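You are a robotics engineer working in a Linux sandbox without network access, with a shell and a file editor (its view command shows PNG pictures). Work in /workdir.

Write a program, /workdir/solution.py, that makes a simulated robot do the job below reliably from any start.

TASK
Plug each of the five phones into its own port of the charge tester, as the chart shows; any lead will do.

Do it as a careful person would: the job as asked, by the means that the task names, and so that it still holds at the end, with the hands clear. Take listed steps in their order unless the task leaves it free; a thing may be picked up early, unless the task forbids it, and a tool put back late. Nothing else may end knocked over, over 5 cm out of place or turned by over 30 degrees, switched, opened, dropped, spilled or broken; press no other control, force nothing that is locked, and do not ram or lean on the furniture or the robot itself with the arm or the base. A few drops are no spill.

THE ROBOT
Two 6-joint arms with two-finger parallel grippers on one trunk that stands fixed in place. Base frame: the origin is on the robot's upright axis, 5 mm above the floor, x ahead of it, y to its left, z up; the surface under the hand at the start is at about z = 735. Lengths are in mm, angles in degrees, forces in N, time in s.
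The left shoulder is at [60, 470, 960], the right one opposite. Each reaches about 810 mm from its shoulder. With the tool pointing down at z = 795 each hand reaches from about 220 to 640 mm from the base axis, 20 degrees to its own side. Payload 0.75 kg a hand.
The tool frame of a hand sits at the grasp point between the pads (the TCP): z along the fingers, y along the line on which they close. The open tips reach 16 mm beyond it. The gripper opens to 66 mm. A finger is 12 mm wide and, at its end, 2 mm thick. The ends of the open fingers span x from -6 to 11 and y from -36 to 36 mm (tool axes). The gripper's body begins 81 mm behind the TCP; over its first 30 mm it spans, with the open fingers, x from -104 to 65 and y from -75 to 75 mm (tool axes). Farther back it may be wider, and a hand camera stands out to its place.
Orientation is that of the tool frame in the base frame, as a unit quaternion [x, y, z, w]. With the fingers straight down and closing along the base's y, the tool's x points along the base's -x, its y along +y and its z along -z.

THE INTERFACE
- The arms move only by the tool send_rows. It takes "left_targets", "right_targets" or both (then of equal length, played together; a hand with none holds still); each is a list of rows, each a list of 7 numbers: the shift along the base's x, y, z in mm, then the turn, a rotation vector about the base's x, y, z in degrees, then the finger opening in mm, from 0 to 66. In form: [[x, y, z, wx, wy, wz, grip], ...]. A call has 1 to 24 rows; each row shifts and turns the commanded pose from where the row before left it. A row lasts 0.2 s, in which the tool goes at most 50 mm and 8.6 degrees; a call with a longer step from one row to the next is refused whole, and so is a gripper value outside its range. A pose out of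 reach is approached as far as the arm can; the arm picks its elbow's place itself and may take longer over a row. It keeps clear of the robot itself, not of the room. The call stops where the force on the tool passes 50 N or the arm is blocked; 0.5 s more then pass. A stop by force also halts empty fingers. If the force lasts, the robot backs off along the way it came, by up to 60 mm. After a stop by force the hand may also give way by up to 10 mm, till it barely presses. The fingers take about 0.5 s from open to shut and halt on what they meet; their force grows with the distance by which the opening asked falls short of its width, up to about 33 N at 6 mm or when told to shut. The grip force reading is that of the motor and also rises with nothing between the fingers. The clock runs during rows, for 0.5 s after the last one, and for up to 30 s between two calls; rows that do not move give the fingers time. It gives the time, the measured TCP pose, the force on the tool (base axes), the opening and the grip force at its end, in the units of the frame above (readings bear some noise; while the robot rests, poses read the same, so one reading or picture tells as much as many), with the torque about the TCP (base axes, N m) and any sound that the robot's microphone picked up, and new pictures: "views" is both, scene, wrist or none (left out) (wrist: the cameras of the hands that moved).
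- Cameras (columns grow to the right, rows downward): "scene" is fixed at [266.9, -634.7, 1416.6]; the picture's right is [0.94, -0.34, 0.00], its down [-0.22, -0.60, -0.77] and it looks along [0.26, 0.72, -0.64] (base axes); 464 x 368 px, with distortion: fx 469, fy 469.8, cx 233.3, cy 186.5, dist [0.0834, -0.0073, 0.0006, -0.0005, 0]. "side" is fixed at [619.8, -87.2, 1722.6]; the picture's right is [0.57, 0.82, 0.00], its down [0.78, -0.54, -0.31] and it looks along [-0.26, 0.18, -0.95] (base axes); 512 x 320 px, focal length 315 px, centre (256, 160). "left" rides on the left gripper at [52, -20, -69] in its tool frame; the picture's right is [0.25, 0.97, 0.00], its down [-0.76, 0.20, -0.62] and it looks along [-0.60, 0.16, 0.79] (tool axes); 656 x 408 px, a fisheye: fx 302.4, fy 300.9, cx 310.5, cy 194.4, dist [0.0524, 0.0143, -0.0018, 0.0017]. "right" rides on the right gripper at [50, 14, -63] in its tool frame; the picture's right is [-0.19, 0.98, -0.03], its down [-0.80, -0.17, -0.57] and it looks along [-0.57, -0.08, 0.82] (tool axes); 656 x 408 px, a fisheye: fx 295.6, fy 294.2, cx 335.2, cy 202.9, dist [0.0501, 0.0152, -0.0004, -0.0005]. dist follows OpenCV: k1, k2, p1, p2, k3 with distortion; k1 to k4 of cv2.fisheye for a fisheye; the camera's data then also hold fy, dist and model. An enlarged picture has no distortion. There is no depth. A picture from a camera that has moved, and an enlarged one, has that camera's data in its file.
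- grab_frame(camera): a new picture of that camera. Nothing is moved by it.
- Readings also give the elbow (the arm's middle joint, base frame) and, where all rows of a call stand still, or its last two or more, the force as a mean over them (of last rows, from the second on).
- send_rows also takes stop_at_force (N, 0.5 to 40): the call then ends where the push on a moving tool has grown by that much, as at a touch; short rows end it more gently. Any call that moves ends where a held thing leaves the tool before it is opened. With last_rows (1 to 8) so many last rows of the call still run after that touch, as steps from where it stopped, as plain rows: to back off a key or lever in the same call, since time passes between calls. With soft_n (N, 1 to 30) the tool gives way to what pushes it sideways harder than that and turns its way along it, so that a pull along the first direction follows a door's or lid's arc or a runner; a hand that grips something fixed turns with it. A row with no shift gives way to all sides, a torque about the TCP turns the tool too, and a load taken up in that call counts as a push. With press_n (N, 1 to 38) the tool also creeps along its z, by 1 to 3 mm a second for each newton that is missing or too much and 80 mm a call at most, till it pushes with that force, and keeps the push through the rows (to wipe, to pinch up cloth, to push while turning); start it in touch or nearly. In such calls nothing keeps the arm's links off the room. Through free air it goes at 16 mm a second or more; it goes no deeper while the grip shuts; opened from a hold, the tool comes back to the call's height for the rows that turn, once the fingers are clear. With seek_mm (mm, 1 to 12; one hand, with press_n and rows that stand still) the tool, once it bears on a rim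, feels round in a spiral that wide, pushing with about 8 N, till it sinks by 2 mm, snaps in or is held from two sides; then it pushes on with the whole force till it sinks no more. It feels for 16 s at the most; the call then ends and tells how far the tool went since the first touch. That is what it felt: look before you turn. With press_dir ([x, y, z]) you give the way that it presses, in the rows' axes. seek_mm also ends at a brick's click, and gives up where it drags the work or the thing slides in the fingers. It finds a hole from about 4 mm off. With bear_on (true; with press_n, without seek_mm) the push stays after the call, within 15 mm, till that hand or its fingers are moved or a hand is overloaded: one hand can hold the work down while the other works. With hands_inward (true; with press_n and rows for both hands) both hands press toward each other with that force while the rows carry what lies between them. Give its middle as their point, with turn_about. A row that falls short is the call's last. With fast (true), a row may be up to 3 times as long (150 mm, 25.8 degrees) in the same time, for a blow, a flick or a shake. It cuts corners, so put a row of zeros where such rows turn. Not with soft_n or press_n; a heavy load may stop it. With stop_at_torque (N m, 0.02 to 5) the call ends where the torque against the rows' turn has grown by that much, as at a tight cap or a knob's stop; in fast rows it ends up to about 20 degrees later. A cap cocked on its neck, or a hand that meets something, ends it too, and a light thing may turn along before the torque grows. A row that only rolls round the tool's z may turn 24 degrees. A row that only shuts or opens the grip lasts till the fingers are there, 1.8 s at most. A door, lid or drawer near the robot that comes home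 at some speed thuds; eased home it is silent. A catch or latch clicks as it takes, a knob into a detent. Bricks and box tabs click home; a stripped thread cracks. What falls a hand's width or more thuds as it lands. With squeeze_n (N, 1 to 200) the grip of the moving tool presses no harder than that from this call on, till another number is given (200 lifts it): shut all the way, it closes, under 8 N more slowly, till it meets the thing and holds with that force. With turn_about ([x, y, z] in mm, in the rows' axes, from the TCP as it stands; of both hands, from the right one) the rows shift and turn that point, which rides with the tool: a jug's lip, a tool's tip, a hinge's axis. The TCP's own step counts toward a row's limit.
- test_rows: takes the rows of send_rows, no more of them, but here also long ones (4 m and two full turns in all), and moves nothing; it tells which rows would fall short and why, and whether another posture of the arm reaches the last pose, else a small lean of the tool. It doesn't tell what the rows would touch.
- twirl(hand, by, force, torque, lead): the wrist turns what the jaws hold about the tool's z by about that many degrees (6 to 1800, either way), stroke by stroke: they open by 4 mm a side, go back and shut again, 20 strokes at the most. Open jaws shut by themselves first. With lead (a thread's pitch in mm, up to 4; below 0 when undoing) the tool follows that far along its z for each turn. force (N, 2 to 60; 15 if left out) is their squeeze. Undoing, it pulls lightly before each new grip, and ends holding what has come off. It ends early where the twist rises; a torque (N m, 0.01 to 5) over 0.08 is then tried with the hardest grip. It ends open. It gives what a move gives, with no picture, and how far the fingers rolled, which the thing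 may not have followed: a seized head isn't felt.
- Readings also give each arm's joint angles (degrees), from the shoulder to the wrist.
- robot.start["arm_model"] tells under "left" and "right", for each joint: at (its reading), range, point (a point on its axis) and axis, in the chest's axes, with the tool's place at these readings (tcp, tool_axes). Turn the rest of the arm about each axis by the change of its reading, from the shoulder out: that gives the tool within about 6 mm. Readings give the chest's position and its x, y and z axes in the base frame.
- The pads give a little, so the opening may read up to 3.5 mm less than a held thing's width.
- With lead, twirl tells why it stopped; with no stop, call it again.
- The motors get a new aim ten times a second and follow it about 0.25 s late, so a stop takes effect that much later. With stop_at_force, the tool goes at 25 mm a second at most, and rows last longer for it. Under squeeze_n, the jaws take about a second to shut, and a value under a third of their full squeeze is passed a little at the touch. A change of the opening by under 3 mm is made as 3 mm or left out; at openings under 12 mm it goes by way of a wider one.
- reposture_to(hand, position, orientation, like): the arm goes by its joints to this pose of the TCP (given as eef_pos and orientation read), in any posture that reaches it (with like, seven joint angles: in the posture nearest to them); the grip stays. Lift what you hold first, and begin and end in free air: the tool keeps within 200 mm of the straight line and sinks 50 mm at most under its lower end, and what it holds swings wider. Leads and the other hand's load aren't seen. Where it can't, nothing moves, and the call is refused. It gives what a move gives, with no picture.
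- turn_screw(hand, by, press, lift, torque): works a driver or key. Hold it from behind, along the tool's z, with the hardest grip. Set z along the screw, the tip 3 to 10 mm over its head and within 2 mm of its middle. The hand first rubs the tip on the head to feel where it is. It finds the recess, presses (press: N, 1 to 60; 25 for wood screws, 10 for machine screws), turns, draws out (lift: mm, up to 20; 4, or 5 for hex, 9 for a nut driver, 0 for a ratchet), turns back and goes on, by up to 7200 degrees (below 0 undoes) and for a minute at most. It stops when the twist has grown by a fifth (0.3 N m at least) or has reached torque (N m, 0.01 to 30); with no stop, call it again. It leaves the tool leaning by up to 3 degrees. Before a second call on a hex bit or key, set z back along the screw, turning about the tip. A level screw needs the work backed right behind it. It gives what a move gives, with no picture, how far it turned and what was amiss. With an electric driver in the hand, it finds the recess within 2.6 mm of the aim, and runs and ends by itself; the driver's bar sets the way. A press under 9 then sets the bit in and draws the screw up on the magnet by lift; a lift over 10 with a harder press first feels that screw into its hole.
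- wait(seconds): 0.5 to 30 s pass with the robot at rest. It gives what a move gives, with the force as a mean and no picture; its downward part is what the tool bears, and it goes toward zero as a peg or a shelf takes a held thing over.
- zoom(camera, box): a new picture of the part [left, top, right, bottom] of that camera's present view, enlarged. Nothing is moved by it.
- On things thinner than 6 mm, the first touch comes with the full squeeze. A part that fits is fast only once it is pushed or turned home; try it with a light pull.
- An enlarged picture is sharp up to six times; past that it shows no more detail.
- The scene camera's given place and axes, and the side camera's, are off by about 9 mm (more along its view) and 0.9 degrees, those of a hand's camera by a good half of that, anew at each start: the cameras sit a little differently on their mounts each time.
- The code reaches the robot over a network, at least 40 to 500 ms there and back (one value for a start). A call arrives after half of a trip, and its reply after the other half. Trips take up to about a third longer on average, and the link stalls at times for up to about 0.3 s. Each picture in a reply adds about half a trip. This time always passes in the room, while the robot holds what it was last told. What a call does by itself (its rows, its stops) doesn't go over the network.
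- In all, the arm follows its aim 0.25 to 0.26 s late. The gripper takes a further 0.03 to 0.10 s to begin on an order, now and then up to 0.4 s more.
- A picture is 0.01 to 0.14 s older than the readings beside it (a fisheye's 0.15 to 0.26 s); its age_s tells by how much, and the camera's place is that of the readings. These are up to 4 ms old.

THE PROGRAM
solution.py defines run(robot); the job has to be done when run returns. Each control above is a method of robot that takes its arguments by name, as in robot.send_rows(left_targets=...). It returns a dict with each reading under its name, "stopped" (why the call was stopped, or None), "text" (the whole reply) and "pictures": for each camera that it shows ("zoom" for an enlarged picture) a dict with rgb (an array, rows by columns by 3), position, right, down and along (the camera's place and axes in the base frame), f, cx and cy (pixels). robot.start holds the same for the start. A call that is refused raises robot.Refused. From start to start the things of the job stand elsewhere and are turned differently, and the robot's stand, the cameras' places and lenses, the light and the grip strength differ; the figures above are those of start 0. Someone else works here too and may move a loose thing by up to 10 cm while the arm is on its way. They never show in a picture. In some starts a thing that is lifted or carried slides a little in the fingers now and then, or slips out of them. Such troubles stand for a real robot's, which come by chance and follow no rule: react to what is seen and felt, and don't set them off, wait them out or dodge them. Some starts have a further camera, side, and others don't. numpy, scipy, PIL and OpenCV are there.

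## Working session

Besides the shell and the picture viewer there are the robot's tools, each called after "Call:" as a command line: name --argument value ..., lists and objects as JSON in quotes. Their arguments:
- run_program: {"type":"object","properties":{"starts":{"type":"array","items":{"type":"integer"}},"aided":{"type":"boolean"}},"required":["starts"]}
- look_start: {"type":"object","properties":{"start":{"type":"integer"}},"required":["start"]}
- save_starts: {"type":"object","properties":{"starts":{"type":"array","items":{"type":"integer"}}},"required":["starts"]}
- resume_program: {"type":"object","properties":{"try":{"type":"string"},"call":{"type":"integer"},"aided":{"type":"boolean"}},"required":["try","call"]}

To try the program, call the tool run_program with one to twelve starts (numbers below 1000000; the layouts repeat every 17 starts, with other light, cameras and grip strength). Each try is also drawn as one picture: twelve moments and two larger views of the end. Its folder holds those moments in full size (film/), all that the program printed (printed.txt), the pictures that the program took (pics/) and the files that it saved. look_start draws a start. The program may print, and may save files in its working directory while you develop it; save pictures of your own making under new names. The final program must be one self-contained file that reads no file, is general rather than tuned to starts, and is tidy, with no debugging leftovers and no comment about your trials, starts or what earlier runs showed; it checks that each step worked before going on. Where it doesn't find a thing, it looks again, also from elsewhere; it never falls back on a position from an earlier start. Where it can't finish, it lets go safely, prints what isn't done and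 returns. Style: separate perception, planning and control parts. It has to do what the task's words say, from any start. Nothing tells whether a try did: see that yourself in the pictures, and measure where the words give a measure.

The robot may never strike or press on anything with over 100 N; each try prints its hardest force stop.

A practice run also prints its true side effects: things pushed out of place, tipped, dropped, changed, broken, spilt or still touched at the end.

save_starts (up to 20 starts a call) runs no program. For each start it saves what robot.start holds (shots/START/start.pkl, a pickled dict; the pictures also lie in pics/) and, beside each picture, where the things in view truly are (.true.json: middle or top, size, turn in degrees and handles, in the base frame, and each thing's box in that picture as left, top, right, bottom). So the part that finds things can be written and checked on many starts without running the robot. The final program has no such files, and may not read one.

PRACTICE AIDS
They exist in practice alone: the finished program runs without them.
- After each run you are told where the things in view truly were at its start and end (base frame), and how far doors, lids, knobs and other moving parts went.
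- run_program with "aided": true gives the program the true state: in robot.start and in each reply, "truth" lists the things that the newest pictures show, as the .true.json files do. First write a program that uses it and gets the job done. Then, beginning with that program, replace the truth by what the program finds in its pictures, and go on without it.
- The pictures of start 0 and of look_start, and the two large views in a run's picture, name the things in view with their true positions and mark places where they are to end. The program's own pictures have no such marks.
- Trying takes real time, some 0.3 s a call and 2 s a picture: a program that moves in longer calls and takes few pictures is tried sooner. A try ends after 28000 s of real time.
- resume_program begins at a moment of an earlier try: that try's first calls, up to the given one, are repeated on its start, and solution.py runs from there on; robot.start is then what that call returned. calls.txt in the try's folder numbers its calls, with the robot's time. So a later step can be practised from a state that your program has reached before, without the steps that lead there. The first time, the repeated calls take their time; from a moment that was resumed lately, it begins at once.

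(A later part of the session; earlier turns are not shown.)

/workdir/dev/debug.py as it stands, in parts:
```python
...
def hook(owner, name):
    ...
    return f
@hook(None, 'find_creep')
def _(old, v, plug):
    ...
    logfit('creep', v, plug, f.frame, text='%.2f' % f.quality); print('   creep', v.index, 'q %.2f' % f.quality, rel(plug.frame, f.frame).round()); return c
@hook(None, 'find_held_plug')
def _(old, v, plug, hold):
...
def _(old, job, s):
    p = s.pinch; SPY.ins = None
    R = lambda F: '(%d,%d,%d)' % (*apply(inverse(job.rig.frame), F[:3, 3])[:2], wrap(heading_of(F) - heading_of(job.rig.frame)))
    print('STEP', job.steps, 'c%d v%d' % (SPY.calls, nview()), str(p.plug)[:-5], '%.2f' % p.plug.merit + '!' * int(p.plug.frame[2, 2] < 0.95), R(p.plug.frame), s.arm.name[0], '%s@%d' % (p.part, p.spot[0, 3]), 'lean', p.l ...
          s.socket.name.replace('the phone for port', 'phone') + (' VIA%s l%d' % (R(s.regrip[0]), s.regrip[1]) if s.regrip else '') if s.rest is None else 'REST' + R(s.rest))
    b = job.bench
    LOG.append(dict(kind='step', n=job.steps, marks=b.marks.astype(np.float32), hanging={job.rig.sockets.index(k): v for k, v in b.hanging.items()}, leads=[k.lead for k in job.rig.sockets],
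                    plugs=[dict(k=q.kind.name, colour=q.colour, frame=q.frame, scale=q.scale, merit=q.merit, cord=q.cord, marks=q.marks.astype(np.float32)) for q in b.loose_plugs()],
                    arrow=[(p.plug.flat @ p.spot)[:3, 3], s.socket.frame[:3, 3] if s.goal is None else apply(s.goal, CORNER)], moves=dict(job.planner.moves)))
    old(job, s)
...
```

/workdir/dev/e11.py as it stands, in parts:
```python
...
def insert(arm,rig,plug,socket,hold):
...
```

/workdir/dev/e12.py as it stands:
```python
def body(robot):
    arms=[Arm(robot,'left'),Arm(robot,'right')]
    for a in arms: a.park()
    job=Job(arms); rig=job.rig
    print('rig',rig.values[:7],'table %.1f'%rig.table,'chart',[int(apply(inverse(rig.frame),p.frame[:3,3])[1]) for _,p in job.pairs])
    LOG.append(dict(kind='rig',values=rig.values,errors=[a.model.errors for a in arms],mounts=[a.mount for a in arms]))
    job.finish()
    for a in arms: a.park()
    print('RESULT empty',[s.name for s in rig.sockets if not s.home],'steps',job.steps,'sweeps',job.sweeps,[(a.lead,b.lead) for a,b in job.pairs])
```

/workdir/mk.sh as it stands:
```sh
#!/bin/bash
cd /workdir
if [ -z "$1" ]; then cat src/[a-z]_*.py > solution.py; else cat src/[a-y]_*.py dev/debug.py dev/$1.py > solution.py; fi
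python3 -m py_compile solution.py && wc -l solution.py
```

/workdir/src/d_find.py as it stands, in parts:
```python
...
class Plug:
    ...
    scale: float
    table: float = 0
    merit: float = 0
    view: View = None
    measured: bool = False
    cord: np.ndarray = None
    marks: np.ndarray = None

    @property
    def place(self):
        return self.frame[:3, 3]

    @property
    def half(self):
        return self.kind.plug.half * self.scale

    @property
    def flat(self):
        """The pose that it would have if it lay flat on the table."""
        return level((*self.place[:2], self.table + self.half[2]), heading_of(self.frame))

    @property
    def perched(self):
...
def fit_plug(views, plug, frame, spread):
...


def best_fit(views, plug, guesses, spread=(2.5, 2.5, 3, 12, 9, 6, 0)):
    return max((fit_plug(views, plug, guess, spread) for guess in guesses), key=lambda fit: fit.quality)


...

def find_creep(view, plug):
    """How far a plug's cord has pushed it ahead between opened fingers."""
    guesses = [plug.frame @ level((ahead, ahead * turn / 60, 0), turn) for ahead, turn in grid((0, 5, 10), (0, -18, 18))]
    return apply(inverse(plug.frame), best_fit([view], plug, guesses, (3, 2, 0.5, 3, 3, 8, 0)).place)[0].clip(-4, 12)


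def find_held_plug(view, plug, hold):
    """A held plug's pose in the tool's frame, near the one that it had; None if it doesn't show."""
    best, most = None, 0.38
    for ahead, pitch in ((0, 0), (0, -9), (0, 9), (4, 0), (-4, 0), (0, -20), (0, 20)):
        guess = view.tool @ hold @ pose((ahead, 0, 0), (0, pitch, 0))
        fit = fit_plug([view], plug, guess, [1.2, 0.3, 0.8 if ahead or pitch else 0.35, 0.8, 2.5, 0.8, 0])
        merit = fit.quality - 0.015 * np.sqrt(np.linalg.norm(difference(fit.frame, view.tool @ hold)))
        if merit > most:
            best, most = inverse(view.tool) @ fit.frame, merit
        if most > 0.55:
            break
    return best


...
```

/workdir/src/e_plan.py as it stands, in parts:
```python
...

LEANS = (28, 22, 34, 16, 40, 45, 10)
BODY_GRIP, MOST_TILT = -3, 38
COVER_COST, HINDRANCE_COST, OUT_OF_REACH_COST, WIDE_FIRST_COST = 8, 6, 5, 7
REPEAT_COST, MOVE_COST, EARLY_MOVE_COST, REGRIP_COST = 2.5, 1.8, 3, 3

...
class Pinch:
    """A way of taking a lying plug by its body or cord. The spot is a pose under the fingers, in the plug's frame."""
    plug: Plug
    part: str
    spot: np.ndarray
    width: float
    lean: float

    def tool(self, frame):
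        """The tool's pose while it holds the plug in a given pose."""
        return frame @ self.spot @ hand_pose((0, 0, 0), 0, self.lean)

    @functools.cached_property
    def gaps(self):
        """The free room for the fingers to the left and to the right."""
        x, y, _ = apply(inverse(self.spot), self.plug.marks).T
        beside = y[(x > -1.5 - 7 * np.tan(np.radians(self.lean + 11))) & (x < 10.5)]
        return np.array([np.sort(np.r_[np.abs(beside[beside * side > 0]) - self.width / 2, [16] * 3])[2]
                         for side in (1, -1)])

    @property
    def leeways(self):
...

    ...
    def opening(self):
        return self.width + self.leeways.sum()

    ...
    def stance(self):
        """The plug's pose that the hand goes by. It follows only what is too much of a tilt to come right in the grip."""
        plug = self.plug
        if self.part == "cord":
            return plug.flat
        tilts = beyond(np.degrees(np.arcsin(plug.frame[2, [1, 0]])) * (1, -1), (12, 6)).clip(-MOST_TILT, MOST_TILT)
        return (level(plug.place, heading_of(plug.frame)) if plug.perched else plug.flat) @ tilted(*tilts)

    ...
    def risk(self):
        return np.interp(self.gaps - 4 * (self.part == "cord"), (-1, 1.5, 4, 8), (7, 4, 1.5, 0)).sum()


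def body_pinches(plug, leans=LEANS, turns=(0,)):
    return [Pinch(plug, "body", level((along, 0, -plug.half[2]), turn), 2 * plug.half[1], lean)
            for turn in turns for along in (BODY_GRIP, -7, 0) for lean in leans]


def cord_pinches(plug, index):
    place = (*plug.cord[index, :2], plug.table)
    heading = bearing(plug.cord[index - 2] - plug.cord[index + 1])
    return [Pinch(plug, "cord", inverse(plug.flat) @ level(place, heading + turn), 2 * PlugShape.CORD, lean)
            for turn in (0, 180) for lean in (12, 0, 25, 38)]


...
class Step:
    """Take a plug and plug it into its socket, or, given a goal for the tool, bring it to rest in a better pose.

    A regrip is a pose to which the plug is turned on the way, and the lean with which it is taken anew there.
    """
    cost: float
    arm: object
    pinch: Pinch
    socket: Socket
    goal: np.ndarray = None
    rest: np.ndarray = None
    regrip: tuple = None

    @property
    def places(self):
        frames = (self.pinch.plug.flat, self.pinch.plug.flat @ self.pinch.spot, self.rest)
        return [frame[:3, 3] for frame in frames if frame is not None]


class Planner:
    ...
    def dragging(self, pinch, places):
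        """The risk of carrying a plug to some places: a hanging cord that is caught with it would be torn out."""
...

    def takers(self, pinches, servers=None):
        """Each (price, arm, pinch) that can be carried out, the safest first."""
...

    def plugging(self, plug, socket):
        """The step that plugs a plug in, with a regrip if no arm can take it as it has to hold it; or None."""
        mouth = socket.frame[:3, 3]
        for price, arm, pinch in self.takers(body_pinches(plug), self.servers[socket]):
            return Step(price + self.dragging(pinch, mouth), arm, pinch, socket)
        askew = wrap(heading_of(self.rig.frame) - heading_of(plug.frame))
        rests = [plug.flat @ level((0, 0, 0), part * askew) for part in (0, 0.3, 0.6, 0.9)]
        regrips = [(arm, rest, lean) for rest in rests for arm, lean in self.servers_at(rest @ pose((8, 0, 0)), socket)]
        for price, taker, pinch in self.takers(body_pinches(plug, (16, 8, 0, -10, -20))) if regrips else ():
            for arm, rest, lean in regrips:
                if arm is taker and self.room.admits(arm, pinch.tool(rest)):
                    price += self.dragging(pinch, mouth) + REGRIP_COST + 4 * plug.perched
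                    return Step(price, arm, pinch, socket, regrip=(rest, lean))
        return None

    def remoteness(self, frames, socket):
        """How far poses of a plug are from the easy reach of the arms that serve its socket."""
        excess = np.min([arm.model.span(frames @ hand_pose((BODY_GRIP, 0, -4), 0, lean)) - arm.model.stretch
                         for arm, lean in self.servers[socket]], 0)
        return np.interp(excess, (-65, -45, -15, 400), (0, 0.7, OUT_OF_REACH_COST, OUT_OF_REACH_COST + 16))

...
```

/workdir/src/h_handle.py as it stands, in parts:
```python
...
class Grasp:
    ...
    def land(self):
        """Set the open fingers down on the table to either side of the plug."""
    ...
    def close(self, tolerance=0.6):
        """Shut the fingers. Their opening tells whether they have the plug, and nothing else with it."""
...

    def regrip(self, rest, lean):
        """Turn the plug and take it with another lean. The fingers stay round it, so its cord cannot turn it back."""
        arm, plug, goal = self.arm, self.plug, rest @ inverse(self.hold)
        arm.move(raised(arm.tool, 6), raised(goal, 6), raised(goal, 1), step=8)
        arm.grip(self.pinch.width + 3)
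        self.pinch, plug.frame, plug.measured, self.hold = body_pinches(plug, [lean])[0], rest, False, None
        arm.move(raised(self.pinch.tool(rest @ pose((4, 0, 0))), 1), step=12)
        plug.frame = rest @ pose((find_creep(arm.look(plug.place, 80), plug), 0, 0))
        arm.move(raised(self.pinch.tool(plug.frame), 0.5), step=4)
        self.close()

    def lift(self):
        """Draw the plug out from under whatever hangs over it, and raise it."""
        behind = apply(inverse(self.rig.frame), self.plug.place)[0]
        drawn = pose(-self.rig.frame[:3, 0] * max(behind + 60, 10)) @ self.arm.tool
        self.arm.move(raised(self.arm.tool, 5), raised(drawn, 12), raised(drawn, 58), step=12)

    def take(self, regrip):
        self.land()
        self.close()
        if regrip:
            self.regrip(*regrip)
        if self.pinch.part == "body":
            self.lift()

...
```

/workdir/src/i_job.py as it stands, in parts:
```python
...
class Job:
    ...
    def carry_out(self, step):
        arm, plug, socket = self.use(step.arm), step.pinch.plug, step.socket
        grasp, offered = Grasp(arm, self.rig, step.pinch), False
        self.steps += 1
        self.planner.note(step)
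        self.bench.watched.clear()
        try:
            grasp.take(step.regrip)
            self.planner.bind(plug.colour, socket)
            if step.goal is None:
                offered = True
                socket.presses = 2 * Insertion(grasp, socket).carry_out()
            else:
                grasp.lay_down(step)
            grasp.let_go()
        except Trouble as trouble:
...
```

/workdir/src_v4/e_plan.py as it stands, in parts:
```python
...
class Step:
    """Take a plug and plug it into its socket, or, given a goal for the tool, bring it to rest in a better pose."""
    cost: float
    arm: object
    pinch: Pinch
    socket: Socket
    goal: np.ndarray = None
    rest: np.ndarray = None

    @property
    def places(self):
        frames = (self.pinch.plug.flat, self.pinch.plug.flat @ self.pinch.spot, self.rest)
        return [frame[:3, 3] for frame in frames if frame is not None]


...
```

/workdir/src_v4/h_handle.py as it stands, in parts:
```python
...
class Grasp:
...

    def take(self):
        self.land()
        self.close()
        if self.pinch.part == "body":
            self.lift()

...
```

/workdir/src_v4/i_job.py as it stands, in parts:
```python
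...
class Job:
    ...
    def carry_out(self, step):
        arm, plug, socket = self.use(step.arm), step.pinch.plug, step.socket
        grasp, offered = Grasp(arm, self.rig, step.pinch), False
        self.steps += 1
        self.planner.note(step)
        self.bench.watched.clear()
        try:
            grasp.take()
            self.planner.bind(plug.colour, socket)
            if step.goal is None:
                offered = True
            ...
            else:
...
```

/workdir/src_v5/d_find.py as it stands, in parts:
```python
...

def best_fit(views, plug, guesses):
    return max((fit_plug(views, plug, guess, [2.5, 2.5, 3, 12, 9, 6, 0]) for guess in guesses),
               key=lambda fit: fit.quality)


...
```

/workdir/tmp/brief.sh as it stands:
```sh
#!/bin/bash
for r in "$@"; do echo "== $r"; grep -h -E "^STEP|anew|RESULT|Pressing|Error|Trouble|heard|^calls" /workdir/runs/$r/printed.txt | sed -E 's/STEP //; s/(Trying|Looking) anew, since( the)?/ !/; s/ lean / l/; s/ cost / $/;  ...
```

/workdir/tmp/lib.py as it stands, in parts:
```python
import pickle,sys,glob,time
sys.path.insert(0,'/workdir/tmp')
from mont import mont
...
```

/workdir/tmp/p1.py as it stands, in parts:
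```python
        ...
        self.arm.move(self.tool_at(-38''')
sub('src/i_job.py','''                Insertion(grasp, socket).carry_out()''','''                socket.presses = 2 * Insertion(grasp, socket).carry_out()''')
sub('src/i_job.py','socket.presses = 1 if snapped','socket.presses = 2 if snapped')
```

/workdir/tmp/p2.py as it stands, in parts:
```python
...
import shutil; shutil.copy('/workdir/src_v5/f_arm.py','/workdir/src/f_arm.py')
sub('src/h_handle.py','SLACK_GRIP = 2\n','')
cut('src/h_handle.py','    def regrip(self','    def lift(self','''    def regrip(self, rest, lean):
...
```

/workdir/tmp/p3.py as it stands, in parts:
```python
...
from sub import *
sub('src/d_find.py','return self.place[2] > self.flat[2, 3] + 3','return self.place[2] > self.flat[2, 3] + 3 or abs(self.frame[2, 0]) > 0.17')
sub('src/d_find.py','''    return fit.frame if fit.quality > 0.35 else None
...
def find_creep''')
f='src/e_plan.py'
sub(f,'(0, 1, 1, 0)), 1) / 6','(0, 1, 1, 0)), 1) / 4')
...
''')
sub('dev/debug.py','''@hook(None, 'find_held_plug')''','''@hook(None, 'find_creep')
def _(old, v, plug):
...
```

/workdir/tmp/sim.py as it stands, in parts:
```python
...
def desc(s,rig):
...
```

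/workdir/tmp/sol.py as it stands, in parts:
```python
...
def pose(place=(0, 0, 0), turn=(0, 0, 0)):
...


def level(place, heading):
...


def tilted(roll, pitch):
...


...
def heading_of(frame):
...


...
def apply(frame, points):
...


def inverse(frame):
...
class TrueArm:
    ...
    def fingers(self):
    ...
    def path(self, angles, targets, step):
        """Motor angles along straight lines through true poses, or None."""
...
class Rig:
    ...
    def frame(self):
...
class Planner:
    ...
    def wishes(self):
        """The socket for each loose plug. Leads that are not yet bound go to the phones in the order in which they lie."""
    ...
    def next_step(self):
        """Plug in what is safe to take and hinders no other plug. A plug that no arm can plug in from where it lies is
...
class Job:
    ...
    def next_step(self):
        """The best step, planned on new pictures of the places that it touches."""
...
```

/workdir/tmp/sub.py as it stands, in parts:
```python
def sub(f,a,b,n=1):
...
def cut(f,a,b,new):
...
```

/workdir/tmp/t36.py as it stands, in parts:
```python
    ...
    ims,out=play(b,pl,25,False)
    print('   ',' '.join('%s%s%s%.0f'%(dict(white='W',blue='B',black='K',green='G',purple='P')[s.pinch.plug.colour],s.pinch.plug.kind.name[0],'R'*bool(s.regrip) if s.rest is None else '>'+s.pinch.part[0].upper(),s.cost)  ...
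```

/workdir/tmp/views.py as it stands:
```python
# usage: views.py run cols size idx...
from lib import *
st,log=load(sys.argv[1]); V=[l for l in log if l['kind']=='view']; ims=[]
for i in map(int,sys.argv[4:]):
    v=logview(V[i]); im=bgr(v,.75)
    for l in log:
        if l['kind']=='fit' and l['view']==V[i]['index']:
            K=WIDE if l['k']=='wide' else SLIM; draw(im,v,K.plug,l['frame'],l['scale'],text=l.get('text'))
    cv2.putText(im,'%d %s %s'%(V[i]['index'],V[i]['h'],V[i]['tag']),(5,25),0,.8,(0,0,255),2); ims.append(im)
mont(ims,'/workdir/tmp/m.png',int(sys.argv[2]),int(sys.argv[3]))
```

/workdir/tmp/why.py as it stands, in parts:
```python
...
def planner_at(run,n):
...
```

```bash
cd /workdir && cp -r src src_v6 && cat > tmp/p4.py <<'EOF'
import sys; sys.path.insert(0,'/workdir/tmp')
from sub import *
cut('src/h_handle.py','    def regrip(self','    def lift(self','')
sub('src/h_handle.py','''    def take(self, regrip):
        self.land()
        self.close()
        if regrip:
            self.regrip(*regrip)
''','''    def take(self):
        self.land()
        self.close()
''')
sub('src/i_job.py','grasp.take(step.regrip)','grasp.take()')
cut('src/d_find.py','def find_creep','def find_held_plug','')
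sub('src/d_find.py','''def best_fit(views, plug, guesses, spread=(2.5, 2.5, 3, 12, 9, 6, 0)):
    return max((fit_plug(views, plug, guess, spread) for guess in guesses), key=lambda fit: fit.quality)
''','''def best_fit(views, plug, guesses):
    fits = [fit_plug(views, plug, guess, [2.5, 2.5, 3, 12, 9, 6, 0]) for guess in guesses]
    return max(fits, key=lambda fit: fit.quality)
''')
f='src/e_plan.py'
sub(f,'EARLY_MOVE_COST, REGRIP_COST = 2.5, 1.8, 3, 3','EARLY_MOVE_COST = 2.5, 1.8, 3')
sub(f,'''    """A way of taking a lying plug by its body or cord. The spot is a pose under the fingers, in the plug's frame."""''',
'''    """A way of taking a lying plug by its body or cord. The spot is a pose under the fingers, in the plug's frame.

    Fingers that come down with a skew turn the plug by that angle as they close.
    """''')
sub(f,'''    lean: float

    def tool''','''    lean: float
    skew: float = 0

    def tool''')
sub(f,'''    @functools.cached_property
    def gaps''','''    @property
    def breadth(self):
        """The room that the plug takes up between the open fingers."""
        return (self.width + 15 * abs(np.sin(np.radians(self.skew)))) / np.cos(np.radians(self.skew))

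    @functools.cached_property
    def gaps''')
sub(f,'apply(inverse(self.spot), self.plug.marks)','apply(inverse(level((0, 0, 0), self.skew) @ self.spot), self.plug.marks)')
sub(f,'- self.width / 2, [16] * 3]','- self.breadth / 2, [16] * 3]')
sub(f,'return self.width + self.leeways.sum()','return self.breadth + self.leeways.sum()')
sub(f,'''        return (level(plug.place, heading_of(plug.frame)) if plug.perched else plug.flat) @ tilted(*tilts)''',
'''        place = plug.place if plug.perched else plug.flat[:3, 3]
        return level(place, heading_of(plug.frame)) @ tilted(*tilts) @ level((0, 0, 0), self.skew)''')
sub(f,'''        return np.interp(self.gaps - 4 * (self.part == "cord"), (-1, 1.5, 4, 8), (7, 4, 1.5, 0)).sum()''',
'''        tightness = np.interp(self.gaps - 4 * (self.part == "cord"), (-1, 1.5, 4, 8), (7, 4, 1.5, 0))
        return tightness.sum() + abs(self.skew) / 15''')
cut(f,'def body_pinches','def cord_pinches','''def body_pinches(plug, leans=LEANS, turns=(0,), alongs=(BODY_GRIP, -7, 0), skews=(0,)):
    return [Pinch(plug, "body", level((along, 0, -plug.half[2]), turn), 2 * plug.half[1], lean, skew)
            for skew, turn, along, lean in itertools.product(skews, turns, alongs, leans)]


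''')
sub(f,'''in a better pose.

    A regrip is a pose to which the plug is turned on the way, and the lean with which it is taken anew there.
    """''','in a better pose."""')
sub(f,'    regrip: tuple = None\n','')
cut(f,'    def plugging(self','    def remoteness','''    def plugging(self, plug, socket):
        """The step that plugs a plug in, or None if no arm can take it as it has to hold it."""
        pinches = body_pinches(plug) + body_pinches(plug, alongs=[BODY_GRIP], skews=SKEWS)
        for price, arm, pinch in self.takers(pinches, self.servers[socket]):
            return Step(price + self.dragging(pinch, socket.frame[:3, 3]), arm, pinch, socket)
        return None

''')
sub(f,'LEANS = (28, 22, 34, 16, 40, 45, 10)\n','LEANS, SKEWS = (28, 22, 34, 16, 40, 45, 10), (-22, 22, -38, 38)\n')
cut('dev/debug.py',"@hook(None, 'find_creep')","@hook(None, 'find_held_plug')",'')
sub('dev/debug.py',"(' VIA%s l%d' % (R(s.regrip[0]), s.regrip[1]) if s.regrip else '')","(' SKEW%d' % p.skew if p.skew else '')")
sub('tmp/t36.py','bool(s.regrip)','bool(s.pinch.skew)')
EOF
python3 tmp/p4.py && grep -n "regrip\|\.skew" src/*.py tmp/why.py tmp/lib.py | cut -c1-170; grep -H VIA runs/022_*/printed.txt | sed -E 's/runs.022_start//; s/.printed.txt:STEP//' | cut -c1-150; head -c 1800 tmp/why.py
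```

```text
src/c_model.py:115:        return pose(turn=-side * self.skew * np.array([1, 0, 1]))
src/e_plan.py:58:        return (self.width + 15 * abs(np.sin(np.radians(self.skew)))) / np.cos(np.radians(self.skew))
src/e_plan.py:63:        x, y, _ = apply(inverse(level((0, 0, 0), self.skew) @ self.spot), self.plug.marks).T
src/e_plan.py:84:        return level(place, heading_of(plug.frame)) @ tilted(*tilts) @ level((0, 0, 0), self.skew)
src/e_plan.py:96:        return tightness.sum() + abs(self.skew) / 15
src/e_plan.py:229:        for socket.skew in range(6):
120 14 c520 v112 white wide 0.61 (-105,227,-59) l body@-3 lean 16 [16. 16.] cost 4.0 -> port 2 VIA(-105,227,-5) l45
120 15 c542 v116 white wide 0.50 (-86,217,-47) l body@-7 lean 16 [16. 16.] cost 3.9 -> port 2 VIA(-86,217,-18) l45
122 16 c495 v114 black wide 0.60 (-44,100,-53) l body@-3 lean 0 [16. 14.] cost 3.7 -> port 4 VIA(-44,100,-21) l34
122 18 c528 v121 black wide 0.59 (-70,40,-54) l body@-3 lean 16 [ 9. 16.] cost 19.4 -> port 4 VIA(-70,40,-21) l34
122 19 c546 v125 black wide 0.55 (-60,32,-47) l body@-7 lean 16 [ 7. 16.] cost 22.2 -> port 4 VIA(-60,32,-33) l34
122 21 c577 v131 black wide 0.63 (-102,34,-63) l body@-3 lean 16 [16. 16.] cost 3.4 -> port 4 VIA(-102,34,-25) l34
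130 14 c604 v122 white wide 0.53 (-142,37,-117) r body@0 lean -20 [16. 16.] cost 13.1 -> port 2 VIA(-142,37,-81) l28
133 29 c796 v192 white wide 0.53 (-131,18,-99) r body@-3 lean 8 [16. 16.] cost 3.4 -> port 2 VIA(-131,18,-69) l16
from steps import *
def planner_at(run,n):
    st,log,rig,arms,pairs=setup(run); l=[l for l in log if l['kind']=='step' and l['n']==n][0]
    b=benchof(l,rig); pl=Planner(arms,rig,b,pairs)
    for s in rig.sockets:
        if s.lead: pl.bind(s.lead,s)
    return pl,b,rig,l
if __name__=='__main__':
  for n in sys.argv[2:]:
    pl,b,rig,l=planner_at(sys.argv[1],int(n)); w=pl.wishes(); c=Crossings(w,rig); print('step',n)
    for p,s in w.items():
        d=pl.plugging(p,s); print(' ',str(p),s.name,desc(d,rig) if d else None,'hind %.1f'%c.hindrances[c.plugs.index(p)])
  print({s.name:[a.name[0]+str(l) for a,l in v] for s,v in pl.servers.items()}, rig.values[:4])
```

```bash
cd /workdir && ./mk.sh e12 && grep -n "def desc" -A4 tmp/steps.py | cut -c1-400 && cat > tmp/t70.py <<'EOF'
from why import *
for run,n,name in (('022_start120',14,'white wide'),('022_start122',16,'black wide'),('022_start122',18,'black wide'),('022_start122',21,'black wide'),('022_start130',14,'white wide'),('022_start133',29,'white wide')):
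    pl,b,rig,l=planner_at(run,n); w=pl.wishes()
    for p,s in w.items():
        if str(p).startswith(name):
            t=time.time(); d=pl.plugging(p,s); print(run,n,desc(d,rig) if d else None,d and d.pinch.skew,[a.name[0]+str(l) for a,l in pl.servers[s]],'%.1fs'%(time.time()-t))
    t=time.time(); d=pl.next_step(); print('     next',desc(d,rig) if d else None,d and d.pinch.skew,'%.1fs'%(time.time()-t))
EOF
cd tmp && python3 t70.py
```

```text
2311 solution.py
022_start120 14 white wide       (-105,227,-59) l body@-3 lean 45 gaps [16. 16.] cost 2.5 -> port 2 -22 ['l45', 'r28', 'r22', 'r34', 'r16', 'r40', 'r45'] 0.1s
     next white wide       (-105,227,-59) l body@-3 lean 45 gaps [16. 16.] cost 4.5 -> port 2 -22 0.5s
022_start122 16 black wide       (-44,100,-53) l body@-3 lean 40 gaps [16.  5.] cost 8.5 -> port 4 38 ['l34', 'l40', 'l45', 'r28', 'r22', 'r34', 'r16', 'r40', 'r45'] 0.1s
     next black wide       (-44,100,-53) l body@-3 lean 0 gaps [16. 14.] cost 4.1 -> REST(-50,189,1) 0 0.4s
022_start122 18 black wide       (-70,40,-54) l body@-3 lean 34 gaps [ 5. 16.] cost 29.1 -> port 4 22 ['l34', 'l40', 'l45', 'r28', 'r22', 'r34', 'r16', 'r40', 'r45'] 0.1s
     next black wide       (-70,40,-54) l body@-3 lean 22 gaps [ 8. 16.] cost 16.2 -> REST(-106,9,-70) 0 0.5s
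022_start122 21 black wide       (-102,34,-63) l body@-3 lean 40 gaps [16. 16.] cost 2.5 -> port 4 38 ['l34', 'l40', 'l45', 'r28', 'r22', 'r34', 'r16', 'r40', 'r45'] 0.1s
     next black wide       (-102,34,-63) l body@-3 lean 40 gaps [16. 16.] cost 4.0 -> port 4 38 0.6s
022_start130 14 white wide       (-142,37,-117) r body@-3 lean 16 gaps [ 7. -2.] cost 35.1 -> port 2 22 ['r28', 'r22', 'r34', 'r16', 'r40', 'r45', 'r10'] 0.2s
     next white wide       (-142,37,-117) r body@0 lean 22 gaps [ 3. 10.] cost 13.9 -> REST(-148,9,-107) 0 0.6s
022_start133 29 white wide       (-131,18,-99) r body@-3 lean 16 gaps [16. 16.] cost 2.5 -> port 2 22 ['r28', 'r22', 'r34', 'r16', 'r40', 'r45'] 0.1s
     next white wide       (-131,18,-99) r body@-3 lean 16 gaps [16. 16.] cost 3.9 -> port 2 22 0.6s
```

```bash
cd /workdir && cat > dev/e14.py <<'EOF'
@hook(Planner,'plugging')
def _(old,self,plug,socket):
    s=old(self,plug,socket)
    if s is None or s.pinch.skew or any(t[3] for t in self.tried[str(plug)]): return s
    k=(38,38,25,48)[len(self.bench.hanging)%4]
    for price,arm,pinch in self.takers(body_pinches(plug,alongs=[BODY_GRIP],skews=(-k,k)),self.servers[socket]):
        return Step(s.cost,arm,pinch,socket) if price<s.cost+k/15+2 else s
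    return s
EOF
cat dev/e12.py >> dev/e14.py && ./mk.sh e14
```

```text
2319 solution.py
```

Call:
run_program --starts '[141,142]' --aided true

```text
start 141: the program ran to its end; ended at 1577 s after 680 calls; force stops 0; side effects: none; picture: runs/025_start141/film.png
truly, at the start (base frame, mm): white charging lead middle [390.0, 348.0, 743.0]; wide lead plug middle [507.0, 273.0, 746.0], turned -131.0 degrees; slim lead plug middle [455.0, 244.0, 745.0], turned -137.0 degrees; blue charging lead middle [296.0, 141.0, 743.0]; wide lead plug middle [424.0, 140.0, 746.0], turned -116.0 degrees; slim lead plug middle [411.0, 76.0, 745.0], turned -81.0 degrees; black charging lead middle [435.0, 99.0, 744.0]; wide lead plug middle [564.0, 181.0, 746.0], turned -72.0 degrees; slim lead plug middle [548.0, 92.0, 745.0], turned -64.0 degrees; teal charging lead middle [301.0, -55.0, 743.0]; wide lead plug middle [396.0, -54.0, 746.0], turned -124.0 degrees; slim lead plug middle [446.0, -72.0, 745.0], turned -95.0 degrees; purple charging lead middle [328.0, -255.0, 743.0]; wide lead plug middle [453.0, -244.0, 746.0], turned -111.0 degrees; slim lead plug middle [449.0, -335.0, 745.0], turned -106.0 degrees; cased phone middle [620.0, 74.0, 781.0], turned -104.0 degrees
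truly, at the end (base frame, mm): white charging lead middle [455.0, 145.0, 762.0]; wide lead plug middle [509.0, -9.0, 783.0], turned -105.0 degrees; slim lead plug middle [579.0, 247.0, 780.0], turned -99.0 degrees; blue charging lead middle [413.0, 45.0, 760.0]; wide lead plug middle [494.0, -70.0, 783.0], turned -108.0 degrees; slim lead plug middle [540.0, 93.0, 781.0], turned -102.0 degrees; black charging lead middle [431.0, 122.0, 759.0]; wide lead plug middle [517.0, 23.0, 783.0], turned -105.0 degrees; slim lead plug middle [560.0, 171.0, 781.0], turned -104.0 degrees; teal charging lead middle [356.0, -121.0, 757.0]; wide lead plug middle [486.0, -102.0, 783.0], turned -104.0 degrees; slim lead plug middle [474.0, -174.0, 781.0], turned -104.0 degrees; purple charging lead middle [364.0, -118.0, 761.0]; wide lead plug middle [502.0, -40.0, 783.0], turned -104.0 degrees; slim lead plug middle [454.0, -251.0, 781.0], turned -105.0 degrees; screenless phone middle [374.0, -507.0, 758.0], turned -104.0 degrees

start 142: the program ran to its end; ended at 4507 s after 2010 calls; force stops 0; side effects: none; picture: runs/025_start142/film.png
truly, at the start (base frame, mm): white charging lead middle [353.0, 204.0, 737.0]; wide lead plug middle [450.0, 290.0, 740.0], turned -114.0 degrees; slim lead plug middle [497.0, 140.0, 739.0], turned -83.0 degrees; blue charging lead middle [351.0, 98.0, 738.0]; wide lead plug middle [486.0, 116.0, 740.0], turned -79.0 degrees; slim lead plug middle [459.0, 65.0, 739.0], turned -133.0 degrees; black charging lead middle [289.0, 65.0, 738.0]; wide lead plug middle [423.0, 15.0, 740.0], turned -111.0 degrees; slim lead plug middle [358.0, -36.0, 739.0], turned -115.0 degrees; teal charging lead middle [372.0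, -104.0, 738.0]; wide lead plug middle [488.0, -21.0, 740.0], turned -59.0 degrees; slim lead plug middle [465.0, -121.0, 739.0], turned -135.0 degrees; purple charging lead middle [370.0, -323.0, 737.0]; wide lead plug middle [472.0, -238.0, 740.0], turned -47.0 degrees; slim lead plug middle [506.0, -361.0, 739.0], turned -111.0 degrees; cased phone middle [603.0, -177.0, 776.0], turned -86.0 degrees
truly, at the end (base frame, mm): white charging lead middle [403.0, 108.0, 756.0]; wide lead plug middle [505.0, -17.0, 777.0], turned -90.0 degrees; slim lead plug middle [485.0, 249.0, 776.0], turned -76.0 degrees; blue charging lead middle [382.0, 82.0, 750.0]; wide lead plug middle [502.0, 15.0, 777.0], turned -88.0 degrees; slim lead plug middle [484.0, 167.0, 776.0], turned -82.0 degrees; black charging lead middle [399.0, 40.0, 751.0]; wide lead plug middle [510.0, -80.0, 777.0], turned -90.0 degrees; slim lead plug middle [392.0, 214.0, 741.0], turned -11.0 degrees; teal charging lead middle [407.0, -203.0, 754.0]; wide lead plug middle [512.0, -113.0, 777.0], turned -85.0 degrees; slim lead plug middle [519.0, -184.0, 776.0], turned -86.0 degrees; purple charging lead middle [399.0, -167.0, 754.0]; wide lead plug middle [507.0, -50.0, 776.0], turned -84.0 degrees; slim lead plug middle [524.0, -266.0, 776.0], turned -89.0 degrees; rear shell middle [484.0, 529.0, 738.0], turned -85.0 degrees
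```

```bash
cd /workdir && for r in 141 142; do grep -A6 "SKEW" runs/025_start$r/printed.txt | grep -E "SKEW|landed|width|held|anew" | sed -E "s/\('(slim|wide)'.*//; s/ +/ /g; s/width [0-9.]+ excess/ex/; s/Trying anew, since the//; s/STEP [0-9]+ c[0-9]+ v[0-9]+ [a-z]+ ([a-z]+).*lean ([0-9]+).*SKEW/@\1 l\2 /; s/plug z.*//" | tr '\n' ' ' | sed 's/@/\n/g' | cut -c1-190; echo; grep -E "anew|RESULT|Pressing|^calls" runs/025_start$r/printed.txt | cut -c1-100; done
```

```text
slim l28 -38  landed 0.9 miss [0.99 0.49]   ex 10.97  fingers closed to 21.6 mm on the green slim plug. 
wide l28 -38  landed 1.0 miss [0.98 0.36]   ex 0.24  held 51 q 0.34/7 None   green wide plug has slipped in the fingers. 
slim l16 25  landed -0.1 miss [-0.01 -1.19]   ex -0.03  held 68 q 0.53/7 [-1.42 -0.06 0.15 0.35 -0.51 0.98]  
wide l28 -48  landed 0.9 miss [ 2.16 -0.46]   ex 11.44  fingers closed to 26.5 mm on the purple wide plug. 
slim l28 -38  landed -0.3 miss [-0.63 0.18]   ex -0.03  held 84 q 0.48/7 [ 6.85 -0.14 -0.03 -0.29 0.14 -0.8 ]  
wide l45 38  landed 0.6 miss [0.46 0.96]   ex -0.06  held 90 q 0.41/7 None   blue wide plug has slipped in the fingers. 
slim l28 -38  landed 0.2 miss [-1.95 -0.01]   ex -0.03  held 102 q 0.52/7 [ 6.68 -0.25 -0.2 0.33 1. -1.43]  
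wide l28 -48  landed 0.7 miss [ 1.99 -0.12]   ex -0.06  held 115 q 0.22/7 None   white wide plug has slipped in the fingers. 
wide l28 38  landed 2.6 miss [ 1.14 -2.61]   ex 10.94  fingers closed to 26.0 mm on the black wide plug. 

Trying anew, since the fingers closed to 21.6 mm on the green slim plug.
Trying anew, since the green wide plug has slipped in the fingers.
Trying anew, since the fingers closed to 26.5 mm on the purple wide plug.
Trying anew, since the blue wide plug has slipped in the fingers.
Trying anew, since the white wide plug has slipped in the fingers.
Trying anew, since the fingers closed to 26.0 mm on the black wide plug.
RESULT empty [] steps 28 sweeps 1 [('black', 'black'), ('white', 'white'), ('purple', 'purple'), ('b
calls 680 real 1883 cpu 241 sim 1576

slim l28 38  landed -0.1 miss [0.41 0.58]   ex 0.03  held 43 q 0.59/7 [ 3.46 -0.2 -1.39 -0.17 -4.74 -0.05]  
wide l28 -38  landed -0.0 miss [-0.14 -0.56]   ex -0.00  held 48 q 0.34/7 None   green wide plug has slipped in the fingers. 
slim l22 -48  landed -0.1 miss [-0.21 0.53]   ex 0.03  held 65 q 0.65/4 [ 8.9 -0.09 -0.17 0.29 -0.88 -1.02]  
slim l28 -38  landed -0.2 miss [-0.2 -0.88]   ex 0.03  held 75 q 0.54/7 [-1.73 -0.12 -0.79 0.65 -3.92 0.24]  
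wide l28 38  landed 0.1 miss [0.75 0.81]   ex -0.10  held 80 q 0.58/7 [ 7.85 0.22 0. -0.66 -0.6 1.25]  
slim l28 -25  landed 1.1 miss [ 0.82 -2.06]   ex 0.03  held 86 q 0.53/7 [ 0.79 0.33 -0.29 0.4 0.96 0.38]  
wide l28 48  landed 1.4 miss [-0.73 -0.16]   ex 11.30  fingers closed to 26.1 mm on the black wide plug. 
wide l45 22  landed 1.1 miss [-0.46 -0.2 ]   ex -0.10  held 105 q 0.59/1 [ 3.52 -0.12 0.28 0.12 0.02 -0.51]  
wide l34 38  landed 0.7 miss [ 1.57 -1.57]   ex -0.00  held 112 q 0.59/7 [ 9.97 -0.2 0.11 0.19 0.08 -1. ]  

Trying anew, since the green wide plug has slipped in the fingers.
Trying anew, since the fingers closed to 26.1 mm on the black wide plug.
Trying anew, since the black slim plug lies otherwise than it seemed to.
Trying anew, since the black slim plug does not go into the phone for port 4.
Looking anew, since the left arm did not get where it was sent.
Trying anew, since the black slim plug lies otherwise than it seemed to.
Trying anew, since the black slim plug does not go into the phone for port 4.
Trying anew, since the black slim plug does not go into the phone for port 4.
Trying anew, since the black slim plug does not go into the phone for port 4.
Trying anew, since the black slim plug does not go into the phone for port 4.
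Trying anew, since the black slim plug does not go into the phone for port 4.
Trying anew, since the black slim plug does not go into the phone for port 4.
Trying anew, since the left arm cannot reach.
Trying anew, since the black slim plug has slipped in the fingers.
Trying anew, since the black slim plug does not go into the phone for port 4.
Trying anew, since the black slim plug does not go into the phone for port 4.
Trying anew, since the black slim plug does not go into the phone for port 4.
Trying anew, since the black slim plug does not go into the phone for port 4.
Trying anew, since the black slim plug does not go into the phone for port 4.
Trying anew, since the black slim plug has slipped in the fingers.
RESULT empty ['the phone for port 4'] steps 45 sweeps 3 [('blue', 'blue'), ('white', 'white'), ('pur
calls 2010 real 7291 cpu 501 sim 4506
```

```bash
cd /workdir && W=90 tmp/brief.sh 025_start142 | head -42; awk '/^STEP .* black slim .*phone 4/{n++} n==1||n==2||n==4' runs/025_start142/printed.txt | grep -v "^  top" | sed -E "s/\('(slim|wide)', / /" | cut -c1-170 | head -70
```

```text
== 025_start142
0 v41 green-s.58 (-58,-69,-49) r b l28 $1.1>ph5 SKEW38
1 v46 green-w.62 (-46,18,16) r b l28 $1.4>p5 SKEW-38
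 ! green wide plug has slipped in the fingers.
2 v53 green-w.55 (-54,36,32) r b l22 $1.5>p5
3 v58 white-s.56 (-6,190,3) l b l45 [16.  7.] $1.4>ph2
4 v63 blue-s.64 (-49,117,-46) l b l22 $0.8>ph1 SKEW-48
5 v68 purple-w.60 (-60,-185,38) r b l22 $3.0>(-78,-171,37)
6 v72 purple-s.52 (-36,-309,-17) r cord@-43 l12 $2.9>(-53,-290,-10)
7 v73 purple-s.56 (-56,-288,-14) r b l28 $0.4>ph3 SKEW-38
8 v78 purple-w.61 (-76,-169,27) r b l28 [14. 16.] $2.0>p3 SKEW38
9 v84 black-s.58 (-158,24,-29) l b l28 $3.5>ph4 SKEW-25
10 v89 blue-w.62 (-7,165,-1) l cord@-43 l25 $1.9>(-28,180,3)
11 v92 black-w.61 (-79,68,-65) l b l22 $1.8>(-148,-3,-91)
12 v95 black-w.66 (-148,-2,-90) r b l28 $1.5>p4 SKEW48
 ! fingers closed to 26.1 mm on the black wide plug.
13 v98 black-w.51 (-152,-4,-86) r b l22 $4.0>p4
14 v103 white-w.54 (-42,342,-19) l b l45 $4.6>p2 SKEW22
15 v109 blue-w.59 (-15,179,-23) l cord@-43 l38 $18.8>(-46,157,-32)
16 v110 blue-w.64 (-43,161,-38) l b l34 [16. 12.] $4.0>p1 SKEW38
20 v139 black-s.48 (0,136,-2) l cord@-43 l12 $-1.0>(-25,135,2)
   [call 599] ['heard: pop']
24 v149 black-s.51 (-23,130,19) l b l22 $0.2>ph4
 ! black slim plug lies otherwise than it seemed to.
25 v151 black-s.61! (-31,130,22) l body@-7 l0 $4.1>(-50,176,45)
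26 v154 black-s.57 (-52,181,46) l b l34 $0.2>ph4
 ! black slim plug does not go into ph 4.
 ! left arm did not get where it was sent.
28 v166 black-s.49 (-61,159,42) l b l16 $0.1>ph4
 ! black slim plug lies otherwise than it seemed to.
29 v169 black-s.58! (-66,160,45) r cord@-102 l12 $11.9>(-83,166,45)
30 v170 black-s.55 (-87,160,40) l b l40 [16. 13.] $0.2>ph4
 ! black slim plug does not go into ph 4.
31 v187 black-s.57 (-130,242,73) l b l45 $0.7>ph4
 ! black slim plug does not go into ph 4.
32 v203 black-s.57 (-100,276,70) l b l28 $1.7>ph4
 ! black slim plug does not go into ph 4.
33 v219 black-s.59 (-116,268,76) l b l22 $1.7>ph4
 ! black slim plug does not go into ph 4.
34 v235 black-s.59 (-143,259,88) l b l34 $1.8>ph4
 ! black slim plug does not go into ph 4.
35 v251 black-s.60 (-102,267,71) l b l16 $4.2>ph4
STEP 9 c342 v84 black slim 0.58 (-158,24,-29) l body@-3 lean 28 [16. 16.] cost 3.5 -> phone 4 SKEW-25
   lying 84 q 0.68/1 [ 0.45  0.16  0.24 -0.19  0.67 -0.2 ]
   lying 85 q 0.64/1 [-0.77  0.27  0.98 -0.47 -0.24 -0.03]
   landed 1.1 miss [ 0.82 -2.06] plug z 1.2
   width 11.1 excess 0.03
   held 86 q 0.53/7 [ 0.79  0.33 -0.29  0.4   0.96  0.38]  [477.0, 83.0, 773.0], 4.0, 90)
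   mouth 86 True [ 0.   -0.15  0.11]
   touch aim [ 0. -0.] (-9.2 -1.9 -0.0) (-3.3 0.2 -0.7) (0.0 -0.9 -0.4)
   press True 3N(1.3 -0.8 -0.3) 3N(1.5 -0.9 -0.3) 8N(1.5 -0.7 -0.4) 13N(2.1 -0.7 -0.6) 18N(7.3 0.8 0.1)* (7.2 0.2 -0.2)
   seat 87 the phone for port 4 [ 0.34  0.64  0.19 -0.81 -1.24  0.09] True
STEP 10 c372 v89 blue wide 0.62 (-7,165,-1) l cord@-43 lean 25 [16. 16.] cost 1.9 -> REST(-28,180,3)
   landed 0.4 miss [ 0.29 -0.48] plug z 0.0
   width 2.0 excess -0.55
STEP 11 c389 v92 black wide 0.61 (-79,68,-65) l body@-3 lean 22 [16. 16.] cost 1.8 -> REST(-148,-3,-91)
   lying 92 q 0.66/1 [ 0.46 -0.16 -0.29 -1.11 -1.11 -0.61]
   lying 93 q 0.63/1 [ 0.06 -0.08 -0.14  1.31  0.49 -0.02]
   landed 0.2 miss [0.64 0.22] plug z -0.4
   width 14.7 excess -0.10
STEP 12 c409 v95 black wide 0.66 (-148,-2,-90) r body@-3 lean 28 [16. 16.] cost 1.5 -> port 4 SKEW48
   lying 95 q 0.63/1 [ 0.43 -0.06  0.07 -1.47 -0.31 -0.33]
   lying 96 q 0.58/1 [-0.58 -0.34  0.79  0.45  1.06  0.58]
   landed 1.4 miss [-0.73 -0.16] plug z 0.9
   width 26.1 excess 11.30
Trying anew, since the fingers closed to 26.1 mm on the black wide plug.
STEP 13 c424 v98 black wide 0.51 (-152,-4,-86) r body@-3 lean 22 [16. 16.] cost 4.0 -> port 4
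   lying 98 q 0.58/1 [ 0.76 -1.   -0.94 -1.98 -0.69  1.73]
   lying 99 q 0.54/82 [ 0.86 -0.03 -1.25 -0.46 -1.01  0.08]
   landed 1.4 miss [-1.5  -0.29] plug z -1.2
   width 14.7 excess -0.10
   held 100 q 0.52/7 [-1.31 -0.07  1.6  -0.01 -0.23 -0.43]  [483.0, -78.0, 776.0], 4.0, 92)
   mouth 100 True [ 0.    0.36 -0.29]
   touch aim [-0.  0.] (-7.7 1.1 -1.3) (-3.5 -0.5 -0.1) (1.4 1.1 0.3)
   press True 3N(2.8 0.7 0.4) 3N(3.5 0.4 0.5) 8N(7.1 0.5 -0.1) 8N(7.2 0.6 -0.1) 13N(10.5 0.6 -0.3)* (10.5 0.2 0.2)
   seat 101 port 4 [ 1.13  0.03 -0.05  0.41  0.6   0.29] True
STEP 14 c456 v103 white wide 0.54 (-42,342,-19) l body@-3 lean 45 [16. 16.] cost 4.6 -> port 2 SKEW22
   lying 103 q 0.71/1 [ 0.58 -0.62 -0.03 -0.    0.88  0.07]
   lying 104 q 0.69/1 [-0.49 -0.27  0.43 -0.18 -0.01 -0.04]
   landed 1.1 miss [-0.46 -0.2 ] plug z 0.4
   width 14.7 excess -0.10
   held 105 q 0.59/1 [ 3.52 -0.12  0.28  0.12  0.02 -0.51]  [485.0, -20.0, 774.0], 5.0, 91)
   mouth 105 False [0. 0. 0.]
   mouth 106 True [ 0.   -0.09 -0.25]
   touch aim [ 0. -0.] (-7.8 -2.3 1.5) (-3.5 -0.2 -1.0) (0.0 -0.6 -0.1)
   press True 3N(1.2 -0.1 -0.1) 8N(2.2 -0.0 -0.4) 11N(3.2 0.0 -0.6) 18N(5.0 0.2 -0.4) 18N(5.1 0.1 -0.5) 23N(8.5 -0.0 -0.2)* (8.5 -0.3 -0.1)
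   seat 107 port 2 [ 0.06  0.22 -0.07 -0.44  0.43 -0.75] True
STEP 15 c488 v109 blue wide 0.59 (-15,179,-23) l cord@-43 lean 38 [16. 16.] cost 18.8 -> REST(-46,157,-32)
   landed 0.6 miss [ 0.62 -1.37] plug z 0.0
   width 1.2 excess -1.35
STEP 16 c499 v110 blue wide 0.64 (-43,161,-38) l body@-3 lean 34 [16. 12.] cost 4.0 -> port 1 SKEW38
   lying 110 q 0.72/1 [ 0.63 -0.48 -0.08  0.07  0.37 -0.15]
   lying 111 q 0.69/1 [-0.26 -0.16  0.31 -0.13  0.36  0.21]
   landed 0.7 miss [ 1.57 -1.57] plug z 0.2
   width 14.8 excess -0.00
   held 112 q 0.59/7 [ 9.97 -0.2   0.11  0.19  0.08 -1.  ]  [488.0, 13.0, 773.0], 3.0, 91)
   mouth 112 True [-0.   -0.05  0.23]
   touch aim [0. 0.] (-8.3 -2.7 1.2) (-4.6 0.1 0.4) (0.5 -0.6 -0.3)
   press True 3N(2.2 -0.6 -0.2) 3N(2.6 -0.9 -0.2) 8N(3.5 -0.6 -0.6) 13N(8.1 -0.3 -0.8) 13N(8.2 -0.3 -0.8) 18N(10.2 -0.0 -0.8)* (9.9 -0.6 -0.4)
   seat 113 port 1 [ 0.52  0.28 -0.1  -0.29  0.81  1.17] True
   seat 114 the phone for port 3 [-0.25 -0.15  0.16  0.42 -0.68 -0.65] True
   seat 115 the phone for port 5 [ 0.54 -0.23 -0.02  0.86  0.24  0.12] True
   seat 116 port 5 [ 0.4  -0.01 -0.19 -0.47  0.6   0.74] True
   seat 117 port 4 [ 0.73  0.5  -0.18  0.51  0.63  0.03] True
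   seat 118 port 3 [ 0.21  0.19 -0.21  0.04  0.91  1.92] True
   seat 119 port 2 [-0.05  0.58 -0.17 -0.11  0.46 -1.28] True
   seat 120 port 1 [ 0.59  0.78  0.02 -0.36 -0.17  1.41] True
   seat 121 the phone for port 4 None False
   stray 122 q 0.35 None
   seat 124 the phone for port 1 [ 0.06  0.33  0.28  0.48 -0.74  1.  ] True
   seat 125 the phone for port 2 [ 0.14  0.46  0.17  1.18 -2.19  5.86] True
STEP 20 c592 v139 black slim 0.48 (0,136,-2) l cord@-43 lean 12 [16. 16.] cost -1.0 -> REST(-25,135,2)
```

View /workdir/runs/025_start142/film.png

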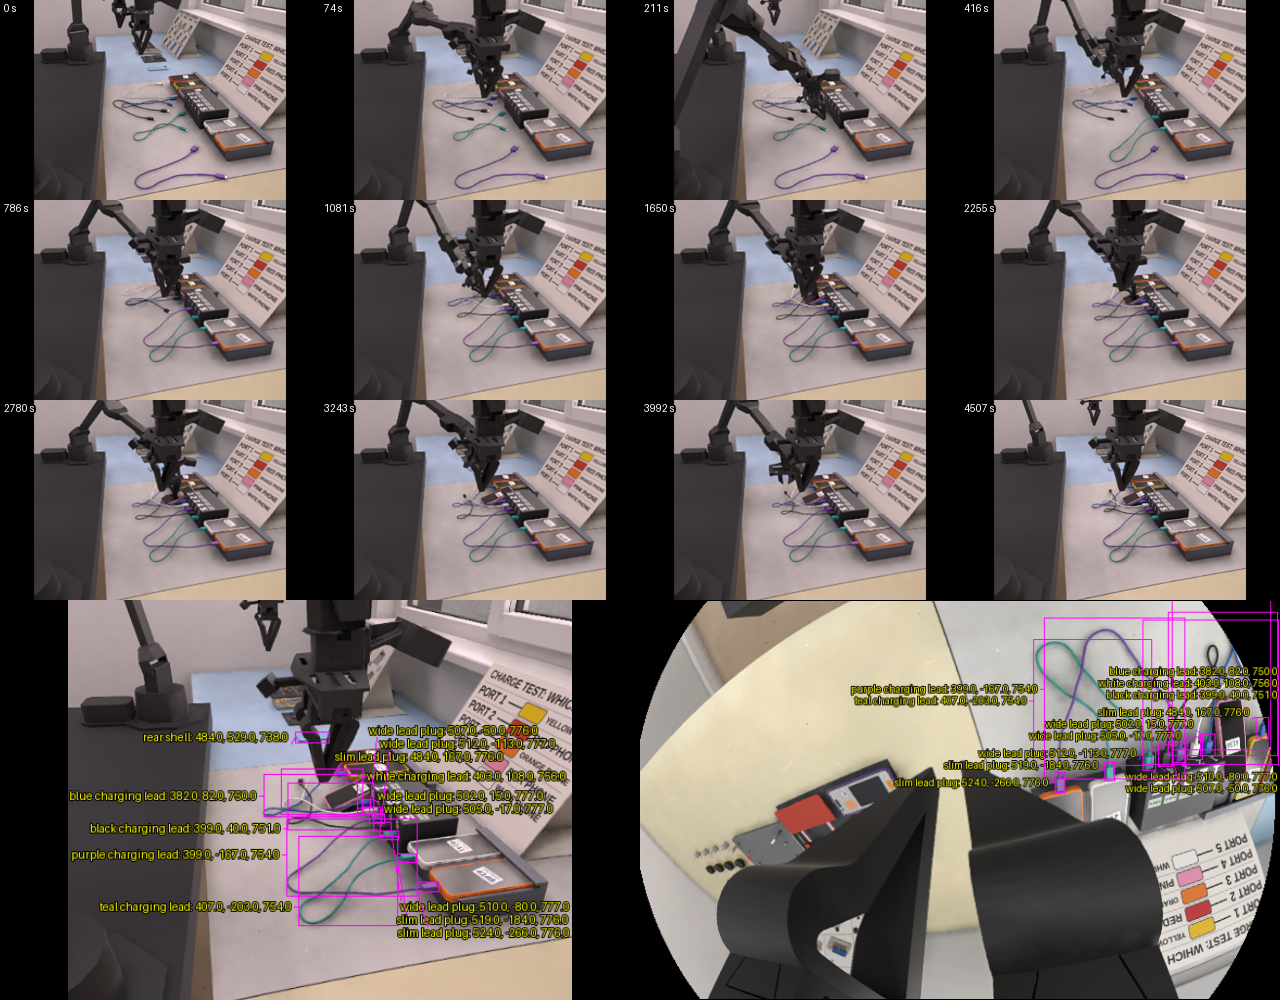

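```bash
cd /workdir/tmp && python3 views.py 025_start142 4 330 102 108 109 110 111 121 122 123 138 139 148 149
```

```text
(no output)
```

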